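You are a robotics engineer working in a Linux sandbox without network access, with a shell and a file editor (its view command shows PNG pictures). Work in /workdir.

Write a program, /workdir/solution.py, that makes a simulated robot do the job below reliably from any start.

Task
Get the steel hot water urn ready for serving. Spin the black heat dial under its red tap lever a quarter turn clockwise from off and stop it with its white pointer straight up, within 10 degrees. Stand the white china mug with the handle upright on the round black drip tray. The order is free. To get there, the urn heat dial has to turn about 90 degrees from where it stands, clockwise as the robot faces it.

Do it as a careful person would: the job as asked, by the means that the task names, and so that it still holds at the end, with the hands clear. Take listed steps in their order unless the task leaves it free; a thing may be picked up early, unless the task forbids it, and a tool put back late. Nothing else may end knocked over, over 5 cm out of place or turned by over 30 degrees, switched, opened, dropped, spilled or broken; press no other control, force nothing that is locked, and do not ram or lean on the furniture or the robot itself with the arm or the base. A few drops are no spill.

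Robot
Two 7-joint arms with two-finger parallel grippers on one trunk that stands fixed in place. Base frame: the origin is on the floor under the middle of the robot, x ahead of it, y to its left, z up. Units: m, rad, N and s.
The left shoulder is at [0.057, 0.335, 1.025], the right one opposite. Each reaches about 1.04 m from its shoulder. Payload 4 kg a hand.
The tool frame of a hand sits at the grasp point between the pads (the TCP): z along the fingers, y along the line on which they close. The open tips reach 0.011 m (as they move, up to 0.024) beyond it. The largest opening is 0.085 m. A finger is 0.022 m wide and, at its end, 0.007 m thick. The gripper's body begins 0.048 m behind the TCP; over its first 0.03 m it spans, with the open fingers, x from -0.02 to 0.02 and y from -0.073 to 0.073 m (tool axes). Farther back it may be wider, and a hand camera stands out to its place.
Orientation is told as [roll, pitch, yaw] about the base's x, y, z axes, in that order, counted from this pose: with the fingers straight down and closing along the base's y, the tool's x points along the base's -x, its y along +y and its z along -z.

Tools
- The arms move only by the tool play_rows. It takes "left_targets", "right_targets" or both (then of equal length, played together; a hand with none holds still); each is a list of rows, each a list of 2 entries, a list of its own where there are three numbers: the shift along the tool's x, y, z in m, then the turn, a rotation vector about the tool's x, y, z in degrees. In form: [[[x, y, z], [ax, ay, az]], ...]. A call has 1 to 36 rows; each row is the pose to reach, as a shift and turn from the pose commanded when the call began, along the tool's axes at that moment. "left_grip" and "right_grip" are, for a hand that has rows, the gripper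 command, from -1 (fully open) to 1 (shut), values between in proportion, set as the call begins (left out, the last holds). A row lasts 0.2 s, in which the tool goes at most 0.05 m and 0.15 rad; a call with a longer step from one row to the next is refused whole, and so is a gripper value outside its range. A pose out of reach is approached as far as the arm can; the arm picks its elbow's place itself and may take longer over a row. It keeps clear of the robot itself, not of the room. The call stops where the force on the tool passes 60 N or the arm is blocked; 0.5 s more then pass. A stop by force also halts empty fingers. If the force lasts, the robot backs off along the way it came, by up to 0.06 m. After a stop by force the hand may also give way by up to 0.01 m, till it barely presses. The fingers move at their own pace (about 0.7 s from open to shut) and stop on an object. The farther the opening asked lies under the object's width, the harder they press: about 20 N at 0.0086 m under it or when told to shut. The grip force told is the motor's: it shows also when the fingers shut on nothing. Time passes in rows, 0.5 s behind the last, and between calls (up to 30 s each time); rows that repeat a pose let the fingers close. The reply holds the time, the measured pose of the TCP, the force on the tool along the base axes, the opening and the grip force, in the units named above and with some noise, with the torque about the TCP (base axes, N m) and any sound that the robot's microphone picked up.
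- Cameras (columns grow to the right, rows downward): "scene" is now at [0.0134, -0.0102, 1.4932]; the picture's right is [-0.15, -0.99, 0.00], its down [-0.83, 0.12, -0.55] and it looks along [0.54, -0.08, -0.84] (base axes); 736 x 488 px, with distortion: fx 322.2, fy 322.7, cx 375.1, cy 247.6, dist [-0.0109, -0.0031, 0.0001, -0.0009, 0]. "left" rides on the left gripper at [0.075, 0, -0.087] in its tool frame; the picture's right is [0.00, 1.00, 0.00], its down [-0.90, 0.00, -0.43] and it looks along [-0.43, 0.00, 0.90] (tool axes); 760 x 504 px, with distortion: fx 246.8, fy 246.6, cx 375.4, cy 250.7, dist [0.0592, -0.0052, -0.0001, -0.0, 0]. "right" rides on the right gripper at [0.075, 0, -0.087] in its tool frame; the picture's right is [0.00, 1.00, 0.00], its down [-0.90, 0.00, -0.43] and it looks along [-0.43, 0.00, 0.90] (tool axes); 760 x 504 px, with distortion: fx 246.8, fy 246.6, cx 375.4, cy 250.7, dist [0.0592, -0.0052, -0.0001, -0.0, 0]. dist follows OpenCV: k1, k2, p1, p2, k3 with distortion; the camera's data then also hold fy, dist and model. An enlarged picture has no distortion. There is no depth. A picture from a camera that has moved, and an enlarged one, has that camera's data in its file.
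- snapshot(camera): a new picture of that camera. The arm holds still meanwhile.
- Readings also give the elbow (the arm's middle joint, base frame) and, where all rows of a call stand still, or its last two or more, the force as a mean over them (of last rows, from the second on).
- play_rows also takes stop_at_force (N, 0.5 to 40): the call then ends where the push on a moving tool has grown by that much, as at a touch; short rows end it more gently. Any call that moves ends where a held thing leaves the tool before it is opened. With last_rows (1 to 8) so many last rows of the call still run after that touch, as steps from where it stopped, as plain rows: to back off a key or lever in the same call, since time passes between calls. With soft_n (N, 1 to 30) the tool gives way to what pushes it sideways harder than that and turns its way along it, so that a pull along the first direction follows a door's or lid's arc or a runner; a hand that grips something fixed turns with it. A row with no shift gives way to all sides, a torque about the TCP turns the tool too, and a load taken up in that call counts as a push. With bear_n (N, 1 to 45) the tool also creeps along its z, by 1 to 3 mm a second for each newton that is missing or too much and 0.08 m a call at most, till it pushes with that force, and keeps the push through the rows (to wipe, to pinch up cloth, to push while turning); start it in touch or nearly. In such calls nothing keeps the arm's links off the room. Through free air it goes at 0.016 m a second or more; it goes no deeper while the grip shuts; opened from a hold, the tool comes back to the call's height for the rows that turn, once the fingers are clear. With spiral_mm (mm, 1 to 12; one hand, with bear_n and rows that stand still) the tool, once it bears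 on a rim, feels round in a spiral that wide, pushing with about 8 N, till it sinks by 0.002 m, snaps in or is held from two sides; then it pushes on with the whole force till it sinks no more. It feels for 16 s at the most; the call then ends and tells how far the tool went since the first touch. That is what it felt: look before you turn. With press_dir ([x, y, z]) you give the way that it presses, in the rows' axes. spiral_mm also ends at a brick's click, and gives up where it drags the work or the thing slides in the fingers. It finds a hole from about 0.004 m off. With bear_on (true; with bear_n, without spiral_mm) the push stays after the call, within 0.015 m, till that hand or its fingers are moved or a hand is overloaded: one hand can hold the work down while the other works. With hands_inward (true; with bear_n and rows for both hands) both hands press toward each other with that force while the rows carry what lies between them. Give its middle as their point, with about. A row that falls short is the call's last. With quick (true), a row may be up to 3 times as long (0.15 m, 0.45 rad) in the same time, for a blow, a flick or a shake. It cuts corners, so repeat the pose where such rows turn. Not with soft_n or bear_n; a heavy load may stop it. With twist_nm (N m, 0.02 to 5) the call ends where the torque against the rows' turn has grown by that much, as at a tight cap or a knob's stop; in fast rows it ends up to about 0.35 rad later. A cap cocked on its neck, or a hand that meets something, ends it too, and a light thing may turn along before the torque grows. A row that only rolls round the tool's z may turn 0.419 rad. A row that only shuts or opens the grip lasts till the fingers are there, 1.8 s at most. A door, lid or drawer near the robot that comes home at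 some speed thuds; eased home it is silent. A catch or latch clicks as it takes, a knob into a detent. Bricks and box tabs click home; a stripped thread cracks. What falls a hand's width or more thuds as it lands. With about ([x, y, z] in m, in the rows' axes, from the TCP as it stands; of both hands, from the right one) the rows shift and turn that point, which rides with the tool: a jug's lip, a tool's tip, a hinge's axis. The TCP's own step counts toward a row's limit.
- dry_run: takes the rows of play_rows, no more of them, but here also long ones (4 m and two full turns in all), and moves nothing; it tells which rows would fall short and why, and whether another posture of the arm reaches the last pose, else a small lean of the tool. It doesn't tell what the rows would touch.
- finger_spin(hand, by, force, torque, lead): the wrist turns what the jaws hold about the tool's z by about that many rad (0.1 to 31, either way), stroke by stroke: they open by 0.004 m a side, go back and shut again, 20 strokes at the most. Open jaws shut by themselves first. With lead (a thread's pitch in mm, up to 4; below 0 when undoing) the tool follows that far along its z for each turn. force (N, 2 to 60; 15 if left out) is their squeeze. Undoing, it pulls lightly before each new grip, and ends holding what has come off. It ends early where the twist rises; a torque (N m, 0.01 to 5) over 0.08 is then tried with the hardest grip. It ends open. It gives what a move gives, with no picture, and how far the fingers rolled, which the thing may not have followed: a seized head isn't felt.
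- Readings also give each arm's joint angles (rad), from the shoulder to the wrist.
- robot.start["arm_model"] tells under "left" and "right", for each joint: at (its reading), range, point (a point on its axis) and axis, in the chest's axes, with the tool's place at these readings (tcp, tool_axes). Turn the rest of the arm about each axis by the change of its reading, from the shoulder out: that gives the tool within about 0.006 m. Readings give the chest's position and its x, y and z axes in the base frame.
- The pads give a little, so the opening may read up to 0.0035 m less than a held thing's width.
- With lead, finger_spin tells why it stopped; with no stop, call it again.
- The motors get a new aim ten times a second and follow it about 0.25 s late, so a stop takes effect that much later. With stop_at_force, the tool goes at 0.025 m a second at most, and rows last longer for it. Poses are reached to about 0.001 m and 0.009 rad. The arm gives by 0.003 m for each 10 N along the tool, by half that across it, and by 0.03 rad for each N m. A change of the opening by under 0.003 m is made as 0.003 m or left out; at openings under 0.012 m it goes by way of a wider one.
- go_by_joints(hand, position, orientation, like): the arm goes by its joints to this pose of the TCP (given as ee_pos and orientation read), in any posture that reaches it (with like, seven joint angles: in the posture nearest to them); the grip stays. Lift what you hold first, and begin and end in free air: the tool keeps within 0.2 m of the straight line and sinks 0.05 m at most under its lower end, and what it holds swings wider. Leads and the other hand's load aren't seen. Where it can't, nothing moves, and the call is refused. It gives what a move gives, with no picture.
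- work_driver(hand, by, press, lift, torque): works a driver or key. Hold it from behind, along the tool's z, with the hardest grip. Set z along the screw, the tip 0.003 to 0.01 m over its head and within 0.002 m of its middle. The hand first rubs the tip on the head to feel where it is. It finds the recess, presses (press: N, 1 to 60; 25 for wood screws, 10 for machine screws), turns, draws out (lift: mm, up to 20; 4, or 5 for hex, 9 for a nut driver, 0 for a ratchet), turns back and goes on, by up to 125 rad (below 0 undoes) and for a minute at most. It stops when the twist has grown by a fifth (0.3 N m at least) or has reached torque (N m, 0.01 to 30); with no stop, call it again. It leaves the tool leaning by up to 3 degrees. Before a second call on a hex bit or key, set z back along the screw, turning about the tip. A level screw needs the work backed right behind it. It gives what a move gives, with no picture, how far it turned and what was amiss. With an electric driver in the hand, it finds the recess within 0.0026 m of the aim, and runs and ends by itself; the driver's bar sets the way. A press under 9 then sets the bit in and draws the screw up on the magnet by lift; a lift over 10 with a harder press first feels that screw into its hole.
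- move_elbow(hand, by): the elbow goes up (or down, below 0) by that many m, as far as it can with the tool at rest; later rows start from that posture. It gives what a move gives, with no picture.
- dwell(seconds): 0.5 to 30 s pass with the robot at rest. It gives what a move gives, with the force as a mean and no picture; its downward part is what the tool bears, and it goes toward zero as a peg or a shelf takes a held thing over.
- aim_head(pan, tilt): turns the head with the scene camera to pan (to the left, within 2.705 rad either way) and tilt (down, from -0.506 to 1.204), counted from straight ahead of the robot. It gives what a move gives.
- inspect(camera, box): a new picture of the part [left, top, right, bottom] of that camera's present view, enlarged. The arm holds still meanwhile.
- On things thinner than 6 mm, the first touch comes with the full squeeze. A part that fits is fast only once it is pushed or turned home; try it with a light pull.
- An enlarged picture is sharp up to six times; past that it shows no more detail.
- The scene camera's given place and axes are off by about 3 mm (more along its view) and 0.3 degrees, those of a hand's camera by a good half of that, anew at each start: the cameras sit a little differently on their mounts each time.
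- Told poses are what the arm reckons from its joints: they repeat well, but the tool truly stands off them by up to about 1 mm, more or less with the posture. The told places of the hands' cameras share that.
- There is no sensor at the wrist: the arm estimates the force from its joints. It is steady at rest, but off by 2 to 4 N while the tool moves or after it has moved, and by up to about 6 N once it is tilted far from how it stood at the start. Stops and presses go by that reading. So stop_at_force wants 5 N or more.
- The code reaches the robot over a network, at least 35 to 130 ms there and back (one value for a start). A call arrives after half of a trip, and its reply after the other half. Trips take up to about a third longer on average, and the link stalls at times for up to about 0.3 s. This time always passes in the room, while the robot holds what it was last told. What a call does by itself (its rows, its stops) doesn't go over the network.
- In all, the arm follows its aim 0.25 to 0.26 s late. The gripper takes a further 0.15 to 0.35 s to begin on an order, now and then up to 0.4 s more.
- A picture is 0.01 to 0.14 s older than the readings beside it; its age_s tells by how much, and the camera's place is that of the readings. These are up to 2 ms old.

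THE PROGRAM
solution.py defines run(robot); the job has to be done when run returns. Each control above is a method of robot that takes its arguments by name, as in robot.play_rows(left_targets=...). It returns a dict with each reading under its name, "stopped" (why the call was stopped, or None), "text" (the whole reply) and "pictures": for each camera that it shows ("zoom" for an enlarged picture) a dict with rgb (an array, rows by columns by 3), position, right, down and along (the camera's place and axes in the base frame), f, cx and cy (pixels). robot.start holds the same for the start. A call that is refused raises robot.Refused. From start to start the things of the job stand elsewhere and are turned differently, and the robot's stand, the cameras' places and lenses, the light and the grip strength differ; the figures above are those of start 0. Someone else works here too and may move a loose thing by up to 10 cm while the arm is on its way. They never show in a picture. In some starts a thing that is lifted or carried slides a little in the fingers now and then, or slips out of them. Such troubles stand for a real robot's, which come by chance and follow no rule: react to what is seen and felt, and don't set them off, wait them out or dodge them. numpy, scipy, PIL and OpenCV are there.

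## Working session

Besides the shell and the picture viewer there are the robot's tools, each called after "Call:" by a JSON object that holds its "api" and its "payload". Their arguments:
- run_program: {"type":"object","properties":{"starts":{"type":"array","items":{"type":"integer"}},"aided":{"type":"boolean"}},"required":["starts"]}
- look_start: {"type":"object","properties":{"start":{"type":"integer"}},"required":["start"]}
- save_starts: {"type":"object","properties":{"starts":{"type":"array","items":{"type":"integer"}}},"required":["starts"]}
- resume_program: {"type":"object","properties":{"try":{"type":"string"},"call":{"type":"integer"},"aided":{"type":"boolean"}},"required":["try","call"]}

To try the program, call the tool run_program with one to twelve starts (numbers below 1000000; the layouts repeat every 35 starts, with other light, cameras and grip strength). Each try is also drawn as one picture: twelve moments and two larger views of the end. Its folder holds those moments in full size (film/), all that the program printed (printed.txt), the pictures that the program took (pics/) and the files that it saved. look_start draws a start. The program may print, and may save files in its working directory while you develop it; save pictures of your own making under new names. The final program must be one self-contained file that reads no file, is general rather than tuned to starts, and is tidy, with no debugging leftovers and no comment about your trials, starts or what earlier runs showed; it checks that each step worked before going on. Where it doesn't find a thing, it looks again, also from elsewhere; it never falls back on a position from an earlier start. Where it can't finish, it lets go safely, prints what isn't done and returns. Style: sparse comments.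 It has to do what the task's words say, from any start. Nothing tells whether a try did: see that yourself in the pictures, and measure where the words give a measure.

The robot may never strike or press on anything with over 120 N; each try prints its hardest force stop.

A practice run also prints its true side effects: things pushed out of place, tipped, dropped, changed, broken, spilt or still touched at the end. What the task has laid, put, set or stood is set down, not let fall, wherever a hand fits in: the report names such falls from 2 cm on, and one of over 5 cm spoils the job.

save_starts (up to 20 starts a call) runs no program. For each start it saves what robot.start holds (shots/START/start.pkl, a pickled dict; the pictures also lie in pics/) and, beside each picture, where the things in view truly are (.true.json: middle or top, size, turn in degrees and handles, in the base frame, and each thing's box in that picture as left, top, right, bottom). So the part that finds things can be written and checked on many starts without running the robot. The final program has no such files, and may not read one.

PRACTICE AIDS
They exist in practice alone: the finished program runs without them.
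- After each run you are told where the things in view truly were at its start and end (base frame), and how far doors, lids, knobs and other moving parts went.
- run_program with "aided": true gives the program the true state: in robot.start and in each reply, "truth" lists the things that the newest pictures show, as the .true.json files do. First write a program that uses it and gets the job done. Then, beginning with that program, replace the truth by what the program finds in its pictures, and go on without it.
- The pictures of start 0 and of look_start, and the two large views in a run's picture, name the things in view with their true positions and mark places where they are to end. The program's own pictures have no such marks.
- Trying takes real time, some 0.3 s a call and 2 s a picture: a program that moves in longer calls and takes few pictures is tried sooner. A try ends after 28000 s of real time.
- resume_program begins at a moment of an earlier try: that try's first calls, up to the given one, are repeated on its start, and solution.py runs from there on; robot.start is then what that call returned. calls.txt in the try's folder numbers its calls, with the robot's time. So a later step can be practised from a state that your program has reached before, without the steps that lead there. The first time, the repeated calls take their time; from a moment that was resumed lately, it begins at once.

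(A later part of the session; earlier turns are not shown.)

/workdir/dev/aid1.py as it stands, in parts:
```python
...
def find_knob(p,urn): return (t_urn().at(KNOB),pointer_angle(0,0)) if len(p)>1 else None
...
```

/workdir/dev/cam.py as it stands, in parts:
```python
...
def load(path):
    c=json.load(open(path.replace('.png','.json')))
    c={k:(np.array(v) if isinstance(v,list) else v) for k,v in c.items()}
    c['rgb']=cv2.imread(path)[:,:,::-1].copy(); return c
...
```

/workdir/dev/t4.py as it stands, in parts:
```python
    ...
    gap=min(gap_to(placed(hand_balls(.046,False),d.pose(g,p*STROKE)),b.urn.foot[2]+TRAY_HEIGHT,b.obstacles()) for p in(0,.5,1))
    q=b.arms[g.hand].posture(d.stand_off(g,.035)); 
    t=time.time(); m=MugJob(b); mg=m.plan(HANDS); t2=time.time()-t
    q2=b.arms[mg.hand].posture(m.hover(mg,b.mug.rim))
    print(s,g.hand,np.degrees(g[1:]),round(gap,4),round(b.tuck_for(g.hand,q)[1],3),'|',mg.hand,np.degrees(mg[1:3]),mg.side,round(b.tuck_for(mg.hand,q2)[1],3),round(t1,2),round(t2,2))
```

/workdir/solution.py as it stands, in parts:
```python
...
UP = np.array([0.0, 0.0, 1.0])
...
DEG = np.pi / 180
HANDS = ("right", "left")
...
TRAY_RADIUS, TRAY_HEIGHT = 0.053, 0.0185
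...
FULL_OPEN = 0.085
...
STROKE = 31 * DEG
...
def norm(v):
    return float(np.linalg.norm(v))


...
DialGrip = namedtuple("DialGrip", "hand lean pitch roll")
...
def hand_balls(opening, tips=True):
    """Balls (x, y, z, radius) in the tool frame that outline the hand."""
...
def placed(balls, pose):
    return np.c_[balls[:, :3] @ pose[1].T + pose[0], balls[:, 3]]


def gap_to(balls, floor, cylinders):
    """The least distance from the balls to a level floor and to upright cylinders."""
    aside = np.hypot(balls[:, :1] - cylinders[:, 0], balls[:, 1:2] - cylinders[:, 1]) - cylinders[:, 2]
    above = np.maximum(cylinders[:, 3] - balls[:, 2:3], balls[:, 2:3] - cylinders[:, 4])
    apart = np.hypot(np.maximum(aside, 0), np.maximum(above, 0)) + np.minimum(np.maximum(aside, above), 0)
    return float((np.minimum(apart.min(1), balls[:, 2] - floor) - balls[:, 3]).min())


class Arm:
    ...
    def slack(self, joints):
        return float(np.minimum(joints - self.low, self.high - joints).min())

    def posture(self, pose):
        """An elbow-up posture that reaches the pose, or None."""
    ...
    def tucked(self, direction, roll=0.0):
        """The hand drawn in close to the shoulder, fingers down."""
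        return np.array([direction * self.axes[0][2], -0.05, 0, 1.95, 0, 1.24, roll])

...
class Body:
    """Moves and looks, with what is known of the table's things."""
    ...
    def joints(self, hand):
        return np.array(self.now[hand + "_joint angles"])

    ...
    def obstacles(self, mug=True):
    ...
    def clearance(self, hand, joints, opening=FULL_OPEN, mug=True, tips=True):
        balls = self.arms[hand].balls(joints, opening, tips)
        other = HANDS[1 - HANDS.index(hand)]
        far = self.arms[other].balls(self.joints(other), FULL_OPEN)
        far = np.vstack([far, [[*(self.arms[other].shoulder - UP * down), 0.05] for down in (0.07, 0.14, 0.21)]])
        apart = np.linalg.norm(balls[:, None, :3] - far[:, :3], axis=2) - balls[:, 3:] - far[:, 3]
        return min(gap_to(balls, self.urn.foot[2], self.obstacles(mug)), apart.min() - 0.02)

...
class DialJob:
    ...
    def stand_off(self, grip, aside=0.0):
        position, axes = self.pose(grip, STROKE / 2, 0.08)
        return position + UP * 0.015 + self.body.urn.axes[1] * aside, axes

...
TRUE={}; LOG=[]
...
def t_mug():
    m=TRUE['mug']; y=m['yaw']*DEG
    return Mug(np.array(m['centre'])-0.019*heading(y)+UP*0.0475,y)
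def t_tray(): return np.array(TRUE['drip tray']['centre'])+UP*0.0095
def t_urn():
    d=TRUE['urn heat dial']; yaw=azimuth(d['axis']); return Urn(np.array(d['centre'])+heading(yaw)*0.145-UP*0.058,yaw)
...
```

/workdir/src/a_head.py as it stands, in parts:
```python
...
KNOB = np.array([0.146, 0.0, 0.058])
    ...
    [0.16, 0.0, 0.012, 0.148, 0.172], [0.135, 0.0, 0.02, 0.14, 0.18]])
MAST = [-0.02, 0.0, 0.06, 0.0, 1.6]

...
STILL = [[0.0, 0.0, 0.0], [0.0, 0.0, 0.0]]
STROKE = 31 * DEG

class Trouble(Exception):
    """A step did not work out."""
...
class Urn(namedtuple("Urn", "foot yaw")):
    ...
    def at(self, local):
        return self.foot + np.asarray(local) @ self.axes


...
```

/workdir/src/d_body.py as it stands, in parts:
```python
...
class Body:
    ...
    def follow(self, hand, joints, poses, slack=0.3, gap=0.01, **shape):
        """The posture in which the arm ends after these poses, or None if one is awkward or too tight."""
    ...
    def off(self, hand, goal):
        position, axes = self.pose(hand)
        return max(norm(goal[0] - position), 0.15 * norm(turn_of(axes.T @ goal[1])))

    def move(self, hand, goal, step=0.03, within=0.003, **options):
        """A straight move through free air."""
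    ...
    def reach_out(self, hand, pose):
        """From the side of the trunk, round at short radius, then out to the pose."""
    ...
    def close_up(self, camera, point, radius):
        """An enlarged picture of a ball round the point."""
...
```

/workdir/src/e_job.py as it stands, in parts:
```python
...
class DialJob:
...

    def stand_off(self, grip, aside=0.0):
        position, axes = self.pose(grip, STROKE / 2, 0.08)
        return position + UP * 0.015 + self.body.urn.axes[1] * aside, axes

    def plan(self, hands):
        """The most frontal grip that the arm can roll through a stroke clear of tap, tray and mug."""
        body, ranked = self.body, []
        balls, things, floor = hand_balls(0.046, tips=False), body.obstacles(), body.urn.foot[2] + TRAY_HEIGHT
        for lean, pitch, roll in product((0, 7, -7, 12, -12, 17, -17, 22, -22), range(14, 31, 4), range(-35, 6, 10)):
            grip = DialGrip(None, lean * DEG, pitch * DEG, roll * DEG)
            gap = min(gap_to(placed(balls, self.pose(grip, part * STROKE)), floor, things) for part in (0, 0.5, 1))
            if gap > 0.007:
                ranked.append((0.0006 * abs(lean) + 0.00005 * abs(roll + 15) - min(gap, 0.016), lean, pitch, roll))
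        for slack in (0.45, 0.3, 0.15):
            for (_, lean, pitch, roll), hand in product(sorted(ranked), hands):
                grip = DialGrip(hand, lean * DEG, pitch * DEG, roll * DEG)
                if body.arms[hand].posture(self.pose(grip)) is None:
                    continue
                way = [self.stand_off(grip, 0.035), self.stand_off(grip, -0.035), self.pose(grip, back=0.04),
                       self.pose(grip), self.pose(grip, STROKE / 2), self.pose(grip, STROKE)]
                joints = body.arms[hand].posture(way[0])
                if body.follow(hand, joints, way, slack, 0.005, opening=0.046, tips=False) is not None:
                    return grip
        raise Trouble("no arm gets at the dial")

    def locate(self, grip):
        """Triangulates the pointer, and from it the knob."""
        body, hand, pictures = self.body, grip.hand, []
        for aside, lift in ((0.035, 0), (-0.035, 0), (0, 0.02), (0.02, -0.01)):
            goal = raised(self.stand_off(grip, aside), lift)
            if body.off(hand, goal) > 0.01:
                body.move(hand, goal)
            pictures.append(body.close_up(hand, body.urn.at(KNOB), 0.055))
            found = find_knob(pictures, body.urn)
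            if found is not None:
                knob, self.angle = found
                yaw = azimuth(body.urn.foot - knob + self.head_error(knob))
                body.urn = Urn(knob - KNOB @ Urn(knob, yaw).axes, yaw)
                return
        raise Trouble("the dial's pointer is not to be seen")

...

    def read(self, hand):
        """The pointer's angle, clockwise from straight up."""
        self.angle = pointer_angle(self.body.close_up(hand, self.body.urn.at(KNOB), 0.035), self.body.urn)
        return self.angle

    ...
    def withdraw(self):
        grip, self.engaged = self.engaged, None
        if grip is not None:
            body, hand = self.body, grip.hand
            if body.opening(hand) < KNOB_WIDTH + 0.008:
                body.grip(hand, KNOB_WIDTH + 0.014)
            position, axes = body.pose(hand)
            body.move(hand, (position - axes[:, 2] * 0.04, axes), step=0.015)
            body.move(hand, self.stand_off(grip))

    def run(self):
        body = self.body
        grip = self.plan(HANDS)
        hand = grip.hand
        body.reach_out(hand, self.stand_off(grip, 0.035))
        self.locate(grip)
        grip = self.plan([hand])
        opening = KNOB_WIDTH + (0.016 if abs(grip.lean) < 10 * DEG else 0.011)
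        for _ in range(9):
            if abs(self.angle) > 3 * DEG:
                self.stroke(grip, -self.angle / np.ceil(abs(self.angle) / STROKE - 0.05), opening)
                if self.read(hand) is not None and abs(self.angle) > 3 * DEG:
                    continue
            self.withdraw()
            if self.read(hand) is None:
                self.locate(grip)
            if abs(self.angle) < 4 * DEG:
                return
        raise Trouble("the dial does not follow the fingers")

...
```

```bash
cd /workdir && cat > dev/t5.py <<'EOF'
import sys,pickle,json,time; sys.path.insert(0,'.')
import solution as S, numpy as np
from solution import *
np.set_printoptions(precision=3,suppress=True,linewidth=200)
class Fake: pass
s=int(sys.argv[1])
st=pickle.load(open(f'shots/{s}/start.pkl','rb')); S.TRUE.clear()
for c in ('scene','left','right'):
    for t in json.load(open(f'shots/{s}/pics/000_{c}.true.json'))['things']: S.TRUE[t['name']]=t
f=Fake(); f.start=st; b=Body(f); b.now=dict(st)
for h in HANDS: b.now[h+'_joint angles']=b.arms[h].tucked(1.4*b.arms[h].outward,1.5)
b.urn=t_urn(); b.mug=t_mug(); b.tray=t_tray()
d=DialJob(b)
print(b.arms['left'].low,b.arms['left'].high,b.arms['left'].reach,b.arms['left'].hand_length)
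balls, things, floor = hand_balls(0.046, tips=False), b.obstacles(), b.urn.foot[2] + TRAY_HEIGHT
for lean, pitch, roll in product((0,7,-7,12,-12,17,-17,22,-22,27), range(14, 31, 4), range(-35, 6, 10)):
    grip = DialGrip(None, lean * DEG, pitch * DEG, roll * DEG)
    gap = min(gap_to(placed(balls, d.pose(grip, part * STROKE)), floor, things) for part in (0, 0.5, 1))
    if gap<0.005: continue
    for hand in HANDS:
        arm=b.arms[hand]
        pose=d.pose(grip)
        wrist = pose[0] - pose[1][:, 2] * arm.hand_length - arm.shoulder
        q=arm.posture(pose)
        if q is not None or (hand=='left' and roll==-15):
            print(hand,lean,pitch,roll,round(gap,4),round(norm(wrist),3),q, None if q is None else (round(arm.slack(q),2),round(b.clearance(hand,q,0.046,tips=False),3)))
EOF
python dev/t5.py 1; grep -n "go_by\|play_rows" runs/005_start1/printed.txt | head -20 | cut -c1-260
```

```text
[-3.054 -2.199 -3.054  0.035 -3.054 -2.042 -3.054] [3.054 2.199 3.054 2.531 3.054 2.042 3.054] 0.7352209121324471 0.3096002583978664
left 0 14 -15 0.0084 0.77 None None
left 0 18 -15 0.0159 0.763 None None
left 0 22 -35 0.0102 0.732 [ 1.363  1.681 -0.23   0.27  -1.38  -0.724  0.709] (0.24, np.float64(0.003))
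left 0 22 -15 0.0099 0.759 None None
left 7 14 -15 0.0053 0.743 None None
left 7 18 -35 0.0055 0.723 [ 1.346  1.679 -0.194  0.41  -1.054 -0.745  0.397] (0.38, 0.007)
left 7 18 -25 0.0087 0.728 [ 1.372  1.688 -0.131  0.33  -1.277 -0.727  0.717] (0.29, np.float64(0.002))
left 7 18 -15 0.0128 0.737 None None
left 7 22 -35 0.009 0.713 [ 1.325  1.609 -0.165  0.522 -1.064 -0.682  0.361] (0.49, 0.012)
left 7 22 -25 0.0097 0.721 [ 1.358  1.619 -0.093  0.429 -1.341 -0.664  0.72 ] (0.39, np.float64(0.011))
left 7 22 -15 0.0108 0.733 [ 1.382  1.673 -0.07   0.246 -1.616 -0.702  1.151] (0.21, np.float64(0.001))
left -7 18 -15 0.0123 0.792 None None
left -7 22 -15 0.0113 0.787 None None
left 12 14 -5 0.0092 0.731 [ 1.4    1.705  0.028  0.285 -1.461 -0.716  1.101] (0.25, np.float64(-0.003))
left 12 18 -15 0.0105 0.72 [ 1.376  1.627 -0.003  0.453 -1.309 -0.663  0.793] (0.42, np.float64(0.009))
left 12 18 -5 0.0154 0.729 [ 1.395  1.658  0.043  0.325 -1.58  -0.676  1.188] (0.29, np.float64(-0.0))
left 12 22 -35 0.0066 0.703 [ 1.298  1.592 -0.15   0.622 -0.84  -0.684  0.17 ] (0.59, 0.008)
left 12 22 -25 0.0097 0.708 [ 1.335  1.573 -0.058  0.582 -1.101 -0.623  0.478] (0.55, 0.012)
left 12 22 -15 0.009 0.716 [ 1.37   1.58   0.029  0.495 -1.425 -0.596  0.867] (0.46, np.float64(0.017))
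left 12 22 -5 0.0074 0.728 [ 1.387  1.625  0.044  0.332 -1.719 -0.646  1.316] (0.3, np.float64(0.007))
left 12 26 -35 0.0059 0.696 [ 1.281  1.541 -0.126  0.684 -0.843 -0.605  0.149] (0.65, 0.013)
left -12 18 -15 0.0099 0.815 None None
left -12 22 -15 0.0083 0.809 None None
left 17 14 -5 0.0085 0.714 [ 1.388  1.614  0.092  0.521 -1.244 -0.637  0.819] (0.49, 0.009)
left 17 14 5 0.0142 0.721 [ 1.413  1.622  0.177  0.444 -1.54  -0.614  1.189] (0.41, np.float64(0.005))
left 17 18 -15 0.0082 0.705 [ 1.353  1.577  0.024  0.605 -1.067 -0.619  0.553] (0.57, 0.008)
left 17 18 -5 0.0149 0.712 [ 1.391  1.573  0.132  0.545 -1.389 -0.566  0.917] (0.51, 0.016)
left 17 18 5 0.0147 0.723 [ 1.407  1.599  0.173  0.422 -1.712 -0.588  1.362] (0.39, np.float64(0.008))
left 17 22 -25 0.0081 0.696 [ 1.307  1.551 -0.05   0.683 -0.851 -0.614  0.269] (0.65, 0.008)
left 17 22 -15 0.0063 0.702 [ 1.356  1.534  0.075  0.637 -1.176 -0.529  0.608] (0.6, 0.016)
left 17 22 -5 0.007 0.712 [ 1.394  1.544  0.181  0.544 -1.593 -0.499  1.072] (0.51, 0.017)
left 17 22 5 0.0099 0.726 [ 1.394  1.59   0.148  0.371 -1.894 -0.591  1.57 ] (0.34, 0.01)
right 17 26 -35 0.0078 0.263 [ 0.155  1.532  0.016  2.47  -1.074 -1.774 -0.165] (0.06, 0.008)
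left 17 26 -35 0.0078 0.688 [ 1.249  1.54  -0.133  0.746 -0.607 -0.628 -0.015] (0.66, 0.008)
left -17 18 -15 0.0075 0.838 None None
left -17 22 -15 0.006 0.832 None None
left 22 14 -5 0.0079 0.7 [ 1.365  1.566  0.11   0.658 -0.994 -0.592  0.581] (0.62, 0.008)
left 22 14 5 0.0152 0.705 [ 1.414  1.555  0.256  0.616 -1.34  -0.502  0.929] (0.58, 0.016)
left 22 18 -15 0.0061 0.693 [ 1.322  1.549  0.026  0.707 -0.81  -0.605  0.34 ] (0.65, 0.006)
left 22 18 -5 0.015 0.698 [ 1.377  1.528  0.174  0.675 -1.131 -0.495  0.653] (0.64, 0.016)
left 22 18 5 0.011 0.707 [ 1.428  1.534  0.333  0.599 -1.616 -0.425  1.132] (0.56, 0.019)
left 22 22 -5 0.0075 0.698 [ 1.399  1.501  0.276  0.676 -1.354 -0.384  0.78 ] (0.64, 0.02)
left 22 22 5 0.0065 0.711 [ 1.411  1.517  0.3    0.559 -1.857 -0.411  1.408] (0.52, 0.011)
right 22 30 -35 0.0059 0.282 [ 0.241  1.439  0.037  2.41  -1.174 -1.562 -0.103] (0.12, 0.009)
left 22 30 -35 0.0059 0.678 [ 1.193  1.507 -0.141  0.817 -0.358 -0.579 -0.172] (0.69, 0.009)
left -22 18 -15 0.0051 0.863 None None
right -22 30 5 0.0068 0.259 [-1.165  1.134  0.073  2.467  1.06  -1.341  0.32 ] (0.06, 0.007)
right 27 14 -5 0.0073 0.262 [ 0.023  1.555 -0.105  2.469 -1.059 -1.947 -0.604] (0.06, 0.007)
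left 27 14 -5 0.0073 0.688 [ 1.329  1.534  0.102  0.751 -0.726 -0.578  0.367] (0.66, 0.007)
left 27 14 5 0.0147 0.692 [ 1.399  1.513  0.287  0.728 -1.047 -0.432  0.643] (0.69, 0.016)
left 27 18 -5 0.0108 0.686 [ 1.343  1.497  0.161  0.765 -0.815 -0.472  0.398] (0.7, 0.015)
left 27 18 5 0.0079 0.694 [ 1.443  1.5    0.45   0.716 -1.342 -0.291  0.785] (0.68, 0.018)
left 27 22 -5 0.0071 0.687 [ 1.372  1.471  0.271  0.763 -0.956 -0.342  0.438] (0.73, 0.019)
right 27 26 -25 0.0052 0.283 [ 0.189  1.436 -0.019  2.407 -1.177 -1.622 -0.253] (0.12, 0.008)
left 27 26 -25 0.0052 0.677 [ 1.217  1.5   -0.067  0.824 -0.367 -0.565 -0.058] (0.7, 0.008)
```

```bash
cd /workdir && cat > dev/t5.py <<'EOF'
import sys,pickle,json,time; sys.path.insert(0,'.')
import solution as S, numpy as np
from solution import *
np.set_printoptions(precision=3,suppress=True,linewidth=200)
class Fake: pass
s=int(sys.argv[1])
st=pickle.load(open(f'shots/{s}/start.pkl','rb')); S.TRUE.clear()
for c in ('scene','left','right'):
    for t in json.load(open(f'shots/{s}/pics/000_{c}.true.json'))['things']: S.TRUE[t['name']]=t
f=Fake(); f.start=st; b=Body(f); b.now=dict(st)
for h in HANDS: b.now[h+'_joint angles']=b.arms[h].tucked(1.4*b.arms[h].outward,1.5)
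b.urn=t_urn(); b.mug=t_mug(); b.tray=t_tray()
d=DialJob(b)
for lean,pitch,roll in [(17,18,-5),(22,18,-5),(22,14,5),(12,22,-15)]:
    grip=DialGrip('left',lean*DEG,pitch*DEG,roll*DEG); hand='left'; arm=b.arms[hand]
    way = [d.stand_off(grip, 0.035),d.stand_off(grip), d.stand_off(grip, -0.035), d.pose(grip, back=0.04), d.pose(grip), d.pose(grip, STROKE / 2), d.pose(grip, STROKE)]
    print(lean,pitch,roll)
    for p in way:
        q=arm.posture(p)
        if q is None: print('  none',p[0]); continue
        balls=arm.balls(q,0.046,False)
        far=b.arms['right'].balls(b.joints('right'),FULL_OPEN)
        far = np.vstack([far, [[*(b.arms['right'].shoulder - UP * down), 0.05] for down in (0.07, 0.14, 0.21)]])
        apart = np.linalg.norm(balls[:, None, :3] - far[:, :3], axis=2) - balls[:, 3:] - far[:, 3]
        i,j=np.unravel_index(apart.argmin(),apart.shape)
        print('  ',p[0],q,round(arm.slack(q),2),round(gap_to(balls,.71,b.obstacles()),3),round(apart.min(),3),i,j,balls[i],far[j])
EOF
python dev/t5.py 1; cat runs/005_start1/printed.txt | head -30 | cut -c1-300
```

```text
17 18 -5
   [ 0.375 -0.472  0.817] [ 1.575  1.293  0.334  1.073 -1.459 -0.566  0.935] 0.91 -0.024 0.001 13 59 [ 0.147 -0.292  0.926  0.05 ] [ 0.06  -0.336  0.955  0.05 ]
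   [ 0.36  -0.503  0.817] [ 1.578  1.354  0.324  0.897 -1.656 -0.587  1.154] 0.85 -0.024 -0.021 13 59 [ 0.133 -0.324  0.926  0.05 ] [ 0.06  -0.336  0.955  0.05 ]
   [ 0.345 -0.535  0.817] [ 1.558  1.431  0.256  0.675 -1.799 -0.656  1.383] 0.64 -0.016 -0.041 12 59 [ 0.109 -0.302  0.958  0.05 ] [ 0.06  -0.336  0.955  0.05 ]
   [ 0.391 -0.522  0.784] [ 1.442  1.454  0.141  0.819 -1.212 -0.629  0.671] 0.75 0.018 0.017 13 60 [ 0.175 -0.319  0.871  0.05 ] [ 0.06  -0.336  0.885  0.05 ]
   [ 0.419 -0.549  0.772] [ 1.391  1.573  0.132  0.545 -1.389 -0.566  0.917] 0.51 0.016 0.038 12 60 [ 0.191 -0.292  0.893  0.05 ] [ 0.06  -0.336  0.885  0.05 ]
   [ 0.419 -0.55   0.773] [ 1.407  1.633  0.169  0.313 -1.866 -0.638  1.619] 0.28 0.015 0.024 12 60 [ 0.18  -0.313  0.906  0.05 ] [ 0.06  -0.336  0.885  0.05 ]
  none [ 0.418 -0.551  0.774]
22 18 -5
   [ 0.38  -0.466  0.818] [ 1.558  1.251  0.363  1.182 -1.189 -0.481  0.697] 0.95 -0.019 0.031 13 59 [ 0.17  -0.269  0.932  0.05 ] [ 0.06  -0.336  0.955  0.05 ]
   [ 0.365 -0.498  0.818] [ 1.591  1.309  0.413  1.03  -1.46  -0.441  0.928] 0.89 -0.029 0.004 13 59 [ 0.156 -0.3    0.932  0.05 ] [ 0.06  -0.336  0.955  0.05 ]
   [ 0.351 -0.529  0.818] [ 1.58   1.369  0.381  0.846 -1.707 -0.475  1.209] 0.81 -0.024 -0.016 13 59 [ 0.141 -0.332  0.932  0.05 ] [ 0.06  -0.336  0.955  0.05 ]
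   [ 0.394 -0.519  0.783] [ 1.41   1.419  0.14   0.929 -0.947 -0.598  0.455] 0.78 0.027 0.042 13 60 [ 0.196 -0.297  0.869  0.05 ] [ 0.06  -0.336  0.885  0.05 ]
   [ 0.42  -0.547  0.772] [ 1.377  1.528  0.174  0.675 -1.131 -0.495  0.653] 0.64 0.016 0.058 12 60 [ 0.207 -0.277  0.895  0.05 ] [ 0.06  -0.336  0.885  0.05 ]
   [ 0.419 -0.549  0.774] [ 1.425  1.545  0.318  0.531 -1.821 -0.458  1.437] 0.5 0.015 0.042 12 60 [ 0.193 -0.298  0.917  0.05 ] [ 0.06  -0.336  0.885  0.05 ]
  none [ 0.419 -0.55   0.775]
22 14 5
   [ 0.377 -0.468  0.817] [ 1.627  1.295  0.478  1.136 -1.39  -0.455  0.941] 0.9 -0.041 0.016 13 59 [ 0.157 -0.28   0.926  0.05 ] [ 0.06  -0.336  0.955  0.05 ]
   [ 0.362 -0.5    0.817] [ 1.633  1.35   0.489  0.973 -1.662 -0.456  1.208] 0.85 -0.042 -0.01 13 59 [ 0.142 -0.311  0.926  0.05 ] [ 0.06  -0.336  0.955  0.05 ]
   [ 0.347 -0.532  0.817] [ 1.6    1.407  0.411  0.773 -1.839 -0.533  1.466] 0.74 -0.03 -0.031 12 59 [ 0.113 -0.292  0.959  0.05 ] [ 0.06  -0.336  0.955  0.05 ]
   [ 0.392 -0.52   0.783] [ 1.466  1.444  0.239  0.878 -1.134 -0.577  0.688] 0.76 0.011 0.028 13 60 [ 0.184 -0.308  0.868  0.05 ] [ 0.06  -0.336  0.885  0.05 ]
   [ 0.419 -0.548  0.772] [ 1.414  1.555  0.256  0.616 -1.34  -0.502  0.929] 0.58 0.016 0.044 12 60 [ 0.195 -0.285  0.891  0.05 ] [ 0.06  -0.336  0.885  0.05 ]
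   [ 0.419 -0.549  0.774] [ 1.431  1.584  0.316  0.445 -1.901 -0.533  1.678] 0.41 0.018 0.03 12 60 [ 0.184 -0.305  0.91   0.05 ] [ 0.06  -0.336  0.885  0.05 ]
  none [ 0.418 -0.55   0.774]
12 22 -15
   [ 0.374 -0.474  0.819] [ 1.531  1.287  0.223  1.02  -1.511 -0.629  0.89 ] 0.91 -0.009 -0.008 13 59 [ 0.144 -0.303  0.935  0.05 ] [ 0.06  -0.336  0.955  0.05 ]
   [ 0.36  -0.506  0.819] [ 1.534  1.355  0.198  0.832 -1.67  -0.663  1.091] 0.8 -0.009 -0.028 13 59 [ 0.129 -0.335  0.935  0.05 ] [ 0.06  -0.336  0.955  0.05 ]
   [ 0.345 -0.538  0.819] [ 1.525  1.449  0.135  0.588 -1.798 -0.732  1.311] 0.55 -0.006 -0.045 12 59 [ 0.109 -0.311  0.963  0.05 ] [ 0.06  -0.336  0.955  0.05 ]
   [ 0.392 -0.524  0.785] [ 1.414  1.451  0.05   0.782 -1.256 -0.651  0.612] 0.75 0.026 0.014 13 60 [ 0.173 -0.326  0.882  0.05 ] [ 0.06  -0.336  0.885  0.05 ]
   [ 0.42  -0.549  0.773] [ 1.37   1.58   0.029  0.495 -1.425 -0.596  0.867] 0.46 0.018 0.037 12 60 [ 0.191 -0.298  0.899  0.05 ] [ 0.06  -0.336  0.885  0.05 ]
  none [ 0.419 -0.55   0.774]
  none [ 0.418 -0.552  0.774]
retreat 1.8 [0.2602, 0.1072, 1.0304] [0.744, 0.009, -0.091, 1.906, 0.0, 1.225, 2.309] F [-0.4, 0.3, -1.1] T [-0.15, -0.14, 0.06] w 0.0852 0.0 None []
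  asked [0.1084 0.6025 1.0338] [-1.4  -0.05  0.    1.95  0.    1.24  1.5 ]
park 7.9 [0.1085, 0.6029, 1.0336] [-1.257, -0.054, 0.138, 1.955, 0.005, 1.237, 1.492] F [0.4, -0.5, 1.5] T [0.08, 0.05, 0.06] w 0.0852 0.1 None []
retreat 8.8 [0.3382, -0.4482, 1.0303] [0.124, -0.003, 0.534, 1.918, 0.003, 1.222, -2.73] F [0.4, 0.0, 0.3] T [-0.04, 0.07, 0.06] w 0.0852 0.0 None []
  asked [ 0.108  -0.6028  1.0339] [-1.4  -0.05  0.    1.95  0.    1.24  1.5 ]
park 21.7 [0.1081, -0.6031, 1.0338] [-1.23, -0.054, 0.164, 1.955, 0.007, 1.239, 1.494] F [-0.2, 0.0, 0.3] T [0.0, -0.01, 0.0] w 0.0852 0.0 None []
   truth [('urn heat dial', 0.0, None), ('mug', [0.549, -0.255, 0.757], 0)]
True
  asked [0.2707 0.1503 1.0338] [ 0.7  -0.05  0.    1.95  0.    1.24  0.  ]
tuck 28.8 [0.2706, 0.1505, 1.0337] [0.579, -0.045, -0.113, 1.946, -0.007, 1.243, 0.007] F [0.9, 1.2, -0.1] T [-0.07, 0.27, 0.0] w 0.0852 0.0 None []
  asked [ 0.3707 -0.4948  0.8167] [ 1.5496  1.2667  0.393   1.0746 -1.3405 -0.3446  0.6963]
stage 34.1 [0.3705, -0.495, 0.8164] [1.543, 1.265, 0.374, 1.07, -1.344, -0.358, 0.714] F [0.3, 0.2, 0.7] T [0.41, -0.1, -0.06] w 0.0852 0.0 None []
   truth [('urn heat dial', 0.0, None), ('mug', [0.549, -0.255, 0.757], 0)]
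pre 35.6 [0.3978, -0.5222, 0.7764] [1.45, 1.529, 0.257, 0.871, -0.859, -0.717, 0.141] F [1.5, 0.0, -0.6] T [0.21, -0.22, -0.19] w 0.0504 0.0 None []
in 37.7 [0.418, -0.5427, 0.7707] [1.407, 1.597, 0.251, 0.684, -0.941, -0.635, 0.271] F [0.0, 1.7, 2.7] T [0.42, -0.11, -0.04] w 0.0504 0.1 stopped in row 1 (left hand): the force on the tool changed by as much as was asked; the commanded pose now lies on the row's line, as far along as the tool got 
still 38.9 [0.4179, -0.5427, 0.7705] [1.407, 1.599, 0.251, 0.684, -0.939, -0.637, 0.269] F [0.7, 1.2, 3.0] T [0.53, 0.03, -0.12] w 0.0504 0.1 None []
shut 41.2 [0.4152, -0.5447, 0.7713] [1.41, 1.6, 0.253, 0.681, -0.935, -0.637, 0.272] F [-0.8, -1.2, 3.3] T [0.54, -0.19, -0.61] w 0.0269 20.2 None []
   truth [('urn heat dial', 0.5, None), ('mug', [0.549, -0.255, 0.757], 0)]
turn 44.3 [0.4142, -0.5464, 0.7745] [1.396, 1.553, 0.113, 0.553, -1.454, -0.569, 1.377] F [-1.9, 6.2, 4.1] T [0.4, 0.01, -0.68] w 0.0269 20.0 None []
   truth [('urn heat dial', 29.5, None), ('mug', [0.549, -0.255, 0.757], 0)]
open 47.0 [0.4142, -0.5463, 0.7746] [1.396, 1.552, 0.117, 0.56, -1.445, -0.565, 1.367] F [1.5, 1.2, 0.5] T [0.34, -0.05, -0.25] w 0.0497 0.0 None []
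out 47.9 [0.3811, -0.5281, 0.7729] [1.464, 1.484, 0.159, 0.747, -1.36, -0.614, 1.18] F [0.9, -1.1, 0.6] T [0.35, -0.02, 0.15] w 0.0497 0.0 None []
   truth [('urn heat dial', 29.4, None), ('mug', [0.549, -0.255, 0.757], 0)]
pre 49.6 [0.3972, -0.5226, 0.7737] [1.377, 1.527, 0.054, 0.855, -0.768, -0.787, 0.265] F [-0.4, 0.2, 0.0] T [0.32, -0.28, 0.02] w 0.0497 0.1 None []
in 51.8 [0.4173, -0.5444, 0.771] [1.351, 1.604, 0.051, 0.658, -0.833, -0.7, 0.38] F [-1.8, 1.6, 2.9] T [0.5, 0.01, 0.04] w 0.0499 0.1 stopped in row 1 (left hand): the force on the tool changed by as much as was asked; the commanded pose now lies on the row's line, as far along as the tool got ["sto
still 53.0 [0.4173, -0.5444, 0.771] [1.351, 1.604, 0.052, 0.658, -0.831, -0.7, 0.377] F [-1.4, 0.8, 2.9] T [0.5, 0.0, 0.04] w 0.0497 0.1 None []
shut 55.9 [0.4154, -0.5445, 0.7712] [1.349, 1.599, 0.056, 0.674, -0.805, -0.7, 0.342] F [-2.1, 0.8, 3.9] T [0.6, 0.03, -0.49] w 0.0269 20.0 None []
   truth [('urn heat dial', 29.6, None), ('mug', [0.549, -0.255, 0.757], 0)]
turn 58.7 [0.4144, -0.5465, 0.7747] [1.361, 1.56, -0.035, 0.543, -1.325, -0.62, 1.4] F [-2.5, 2.6, 3.3] T [0.34, 0.05, -0.6] w 0.0269 20.4 None []
   truth [('urn heat dial', 59.9, None), ('mug', [0.549, -0.255, 0.757], 0)]
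```

```bash
cd /workdir && cat runs/005_start1/calls.txt | head -5; ls runs/005_start1/film; ls runs/005_start1/pics | head
```

```text
1 1.8 s play_rows
2 7.9 s go_by_joints
3 8.8 s play_rows
4 21.7 s go_by_joints
5 23.1 s aim_head
00_0s.png
01_22s.png
02_29s.png
03_41s.png
04_53s.png
05_64s.png
06_69s.png
07_84s.png
08_95s.png
09_105s.png
10_118s.png
11_122s.png
000_left.json
000_left.png
000_right.json
000_right.png
000_scene.json
000_scene.png
008_scene.json
008_scene.png
013_left.json
013_left.png
```

View /workdir/runs/005_start1/film.png

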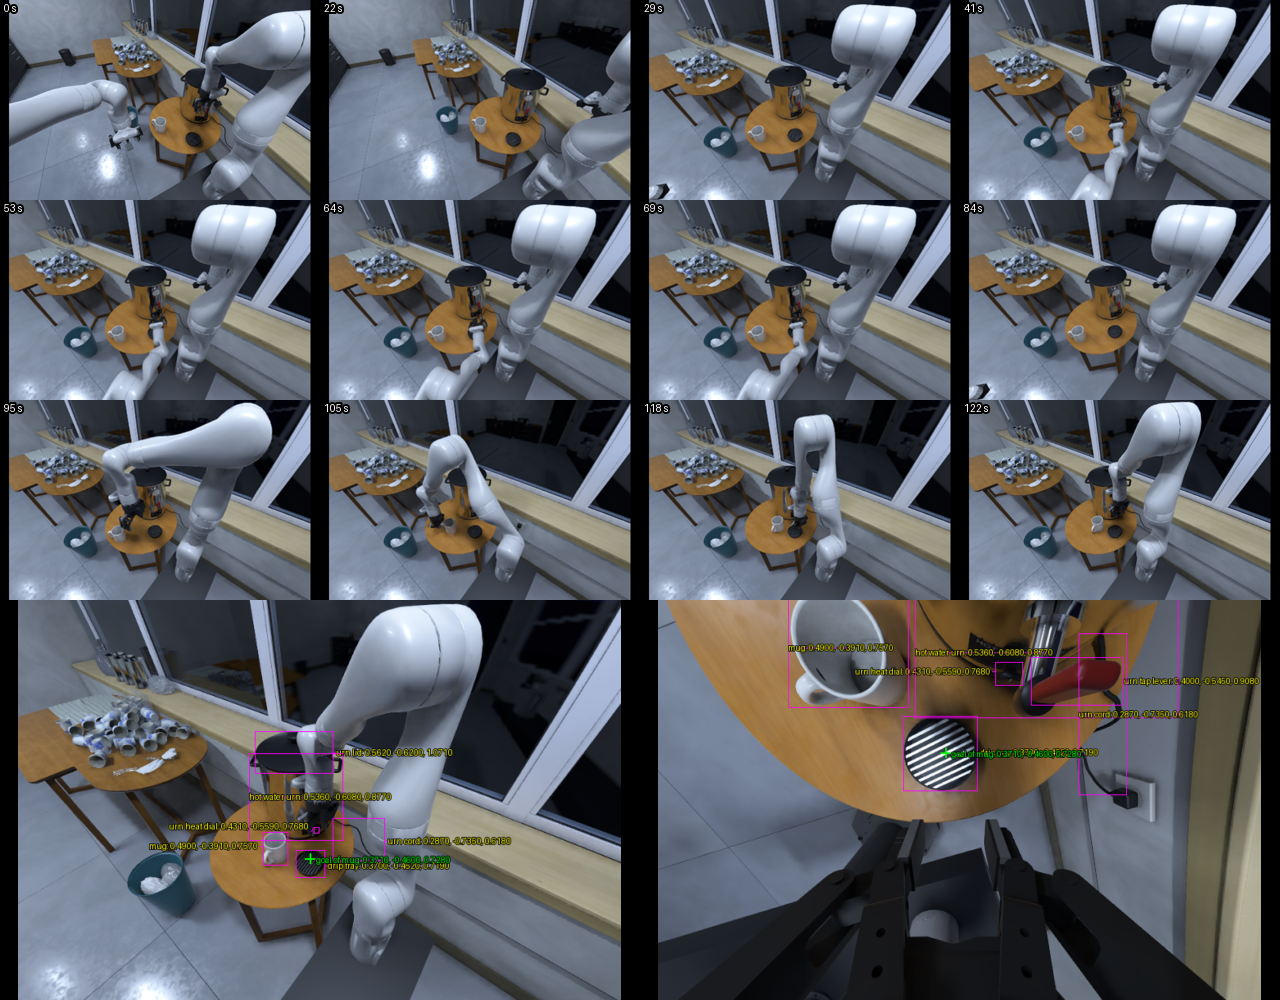

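```bash
cd /workdir && python - <<'EOF'
import re
p='src/e_job.py'; s=open(p).read()
old=s[s.index("    def stand_off(self, grip, aside=0.0):"):s.index("    def read(self, hand):")]
new='''    def stand_off(self, grip, aside=0.0):
        position, axes = self.pose(grip, STROKE / 2, 0.07)
        return position + UP * 0.012 + self.body.urn.axes[1] * aside, axes

    def views(self, grip):
        """Poses side by side in front of the dial that the arm can take, the outer ones first."""
        body, hand = self.body, grip.hand
        for asides in ((0.03, -0.03, 0.0), (0.06, 0.0, 0.03), (-0.06, 0.0, -0.03), (0.075, 0.025, 0.05)):
            poses = [self.stand_off(grip, aside) for aside in asides]
            way = poses + [self.pose(grip, back=0.035)]
            if body.follow(hand, body.arms[hand].posture(poses[0]), way, 0.3, 0.005) is not None:
                return poses
        return None

    def plan(self, hands):
        """The most frontal grip that the arm can roll through a stroke clear of tap, tray and mug."""
        body, ranked = self.body, []
        balls, things, floor = hand_balls(0.046, tips=False), body.obstacles(), body.urn.foot[2] + TRAY_HEIGHT
        for lean, pitch, roll in product((0, 6, -6, 12, -12, 17, -17, 22, -22), range(14, 31, 3), range(-30, 6, 6)):
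            grip = DialGrip(None, lean * DEG, pitch * DEG, roll * DEG)
            gap = min(gap_to(placed(balls, self.pose(grip, part * STROKE)), floor, things) for part in (0, 0.5, 1))
            if gap > 0.007:
                ranked.append((0.0004 * abs(lean) + 0.00005 * abs(roll + 12) - min(gap, 0.016), lean, pitch, roll))
        for slack in (0.45, 0.3, 0.15):
            for (_, lean, pitch, roll), hand in product(sorted(ranked), hands):
                grip = DialGrip(hand, lean * DEG, pitch * DEG, roll * DEG)
                way = [self.pose(grip), self.pose(grip, STROKE / 2), self.pose(grip, STROKE)]
                joints = body.follow(hand, body.arms[hand].posture(way[0]), way, slack, 0.005, opening=0.046, tips=False)
                if joints is not None and self.views(grip):
                    return grip
        raise Trouble("no arm gets at the dial")

    def locate(self, grip):
        """Triangulates the pointer, and from it the knob."""
        body, hand, pictures = self.body, grip.hand, []
        for view in self.views(grip) or [self.stand_off(grip)]:
            if body.off(hand, view) > 0.01:
                body.move(hand, view)
            pictures.append(body.close_up(hand, body.urn.at(KNOB), 0.06))
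            found = find_knob(pictures, body.urn)
            if found is not None:
                knob, self.angle = found
                body.urn = body.urn._replace(foot=body.urn.foot + knob - body.urn.at(KNOB))
                return
        raise Trouble("the dial's pointer is not to be seen")

'''
s=s.replace(old,new)
s=s.replace("body.reach_out(hand, self.stand_off(grip, 0.035))","body.reach_out(hand, self.views(grip)[0])")
s=s.replace("""            body.move(hand, (position - axes[:, 2] * 0.04, axes), step=0.015)
            body.move(hand, self.stand_off(grip))""","""            body.move(hand, (position - axes[:, 2] * 0.035, axes), step=0.015)
            body.move(hand, self.views(grip)[-1])""")
open(p,'w').write(s)
p='src/a_head.py'; s=open(p).read()
s=s.replace("STROKE = 31 * DEG","STROKE = 24 * DEG").replace("MAST = [-0.02, 0.0, 0.06, 0.0, 1.6]","MAST = [-0.05, 0.0, 0.05, 0.0, 1.6]")
open(p,'w').write(s)
p='dev/t4.py'; s=open(p).read()
s=s.replace("d.stand_off(g,.035)","d.views(g)[0]").replace("print(s,g.hand,","print(s,g.hand,round(float((d.views(g)[0][0]-d.stand_off(g)[0])@b.urn.axes[1]),3),")
open(p,'w').write(s)
EOF
cat > mk.sh <<'EOF'
#!/bin/bash
# mk.sh [extra dev file]
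cd /workdir; cat src/a_head.py src/b_see.py src/c_arm.py src/d_body.py src/e_job.py "$@" > solution.py
EOF
chmod +x mk.sh; ./mk.sh dev/aid1.py; python dev/t4.py
```

```text
0 right 0.03 [  0.  17. -12.] 0.0149 0.035 | left [-2.469 15.   ] -1 0.097 0.09 0.02
1 left 0.06 [ 17.  26. -30.] 0.0103 0.055 | left [-51.928  25.   ] 1 0.1 1.31 0.05
2 right 0.03 [  0.  17. -12.] 0.0149 0.035 | left [-8.493 15.   ] 1 0.098 0.09 0.02
3 right 0.03 [  0.  17. -12.] 0.0149 0.035 | left [-5.265 15.   ] -1 0.096 0.09 0.02
4 right 0.03 [  0.  17. -12.] 0.0149 0.036 | left [-18.761  15.   ] 1 0.097 0.09 0.02
5 right 0.03 [  0.  17. -12.] 0.0149 0.036 | left [-16.63  15.  ] 1 0.098 0.09 0.02
6 right 0.03 [  0.  17. -12.] 0.0149 0.037 | left [-20.117  15.   ] 1 0.098 0.09 0.02
7 right 0.03 [  0.  17. -12.] 0.0149 0.036 | left [-17.396  15.   ] 1 0.098 0.09 0.02
8 left 0.03 [  0.  17. -12.] 0.0149 0.013 | right [45.957 15.   ] -1 0.098 0.11 0.02
9 right 0.03 [  0.  17. -12.] 0.0149 0.036 | right [45.904 15.   ] -1 0.098 0.09 0.02
10 right 0.03 [  0.  17. -12.] 0.0149 0.037 | left [-10.771  15.   ] 1 0.097 0.09 0.02
11 right 0.03 [  0.  17. -12.] 0.0149 0.036 | left [-23.598  15.   ] -1 0.097 0.09 0.02
12 right 0.03 [  0.  17. -12.] 0.0149 0.036 | left [-4.035 15.   ] 1 0.097 0.09 0.02
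13 right 0.03 [  0.  17. -12.] 0.0149 0.035 | left [-17.895  15.   ] 1 0.098 0.09 0.02
14 right 0.03 [  0.  17. -12.] 0.0149 0.036 | left [-8.162 15.   ] -1 0.084 0.1 0.02
15 right 0.03 [  0.  17. -12.] 0.0149 0.036 | left [-14.455  15.   ] 1 0.097 0.09 0.02
16 right 0.03 [  0.  17. -12.] 0.0149 0.035 | left [-17.781  15.   ] -1 0.097 0.1 0.02
17 right 0.03 [  0.  17. -12.] 0.0149 0.037 | left [-18.296  15.   ] 1 0.097 0.1 0.02
18 right 0.03 [  0.  17. -12.] 0.0149 0.036 | left [ 0.713 15.   ] -1 0.097 0.1 0.02
19 right 0.03 [  0.  17. -12.] 0.0149 0.035 | left [-13.232  15.   ] -1 0.097 0.11 0.02
20 right 0.03 [  0.  17. -12.] 0.0149 0.037 | left [-10.295  15.   ] -1 0.097 0.1 0.02
21 right 0.03 [  0.  17. -12.] 0.0149 0.036 | left [-15.972  15.   ] 1 0.098 0.1 0.02
22 right 0.03 [  0.  17. -12.] 0.0149 0.036 | right [47.131 15.   ] -1 0.098 0.11 0.02
23 right 0.03 [  0.  17. -12.] 0.0149 0.035 | right [33.213 15.   ] 1 0.097 0.11 0.02
24 right 0.03 [  0.  17. -12.] 0.0149 0.036 | right [46.266 15.   ] -1 0.098 0.11 0.02
25 right 0.03 [  0.  17. -12.] 0.0149 0.037 | left [-17.353  15.   ] 1 0.097 0.11 0.02
26 right 0.03 [  0.  17. -12.] 0.0149 0.037 | right [39.493 15.   ] -1 0.098 0.11 0.02
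27 right 0.03 [  0.  17. -12.] 0.0149 0.036 | left [-10.982  15.   ] 1 0.094 0.11 0.03
28 right 0.03 [  0.  17. -12.] 0.0149 0.037 | left [-7.553 15.   ] -1 0.098 0.11 0.03
29 right 0.03 [  0.  17. -12.] 0.0149 0.035 | left [-22.064  15.   ] -1 0.097 0.11 0.02
30 right 0.03 [  0.  17. -12.] 0.0149 0.037 | left [-13.435  15.   ] -1 0.098 0.11 0.02
31 right 0.03 [  0.  17. -12.] 0.0149 0.035 | left [-8.271 15.   ] 1 0.098 0.11 0.02
32 right 0.03 [  0.  17. -12.] 0.0149 0.037 | left [-3.938 15.   ] 1 0.092 0.11 0.03
33 right 0.03 [  0.  17. -12.] 0.0149 0.037 | left [-3.058 15.   ] -1 0.098 0.11 0.03
34 right 0.03 [  0.  17. -12.] 0.0149 0.037 | left [-16.037  15.   ] 1 0.097 0.1 0.03
```

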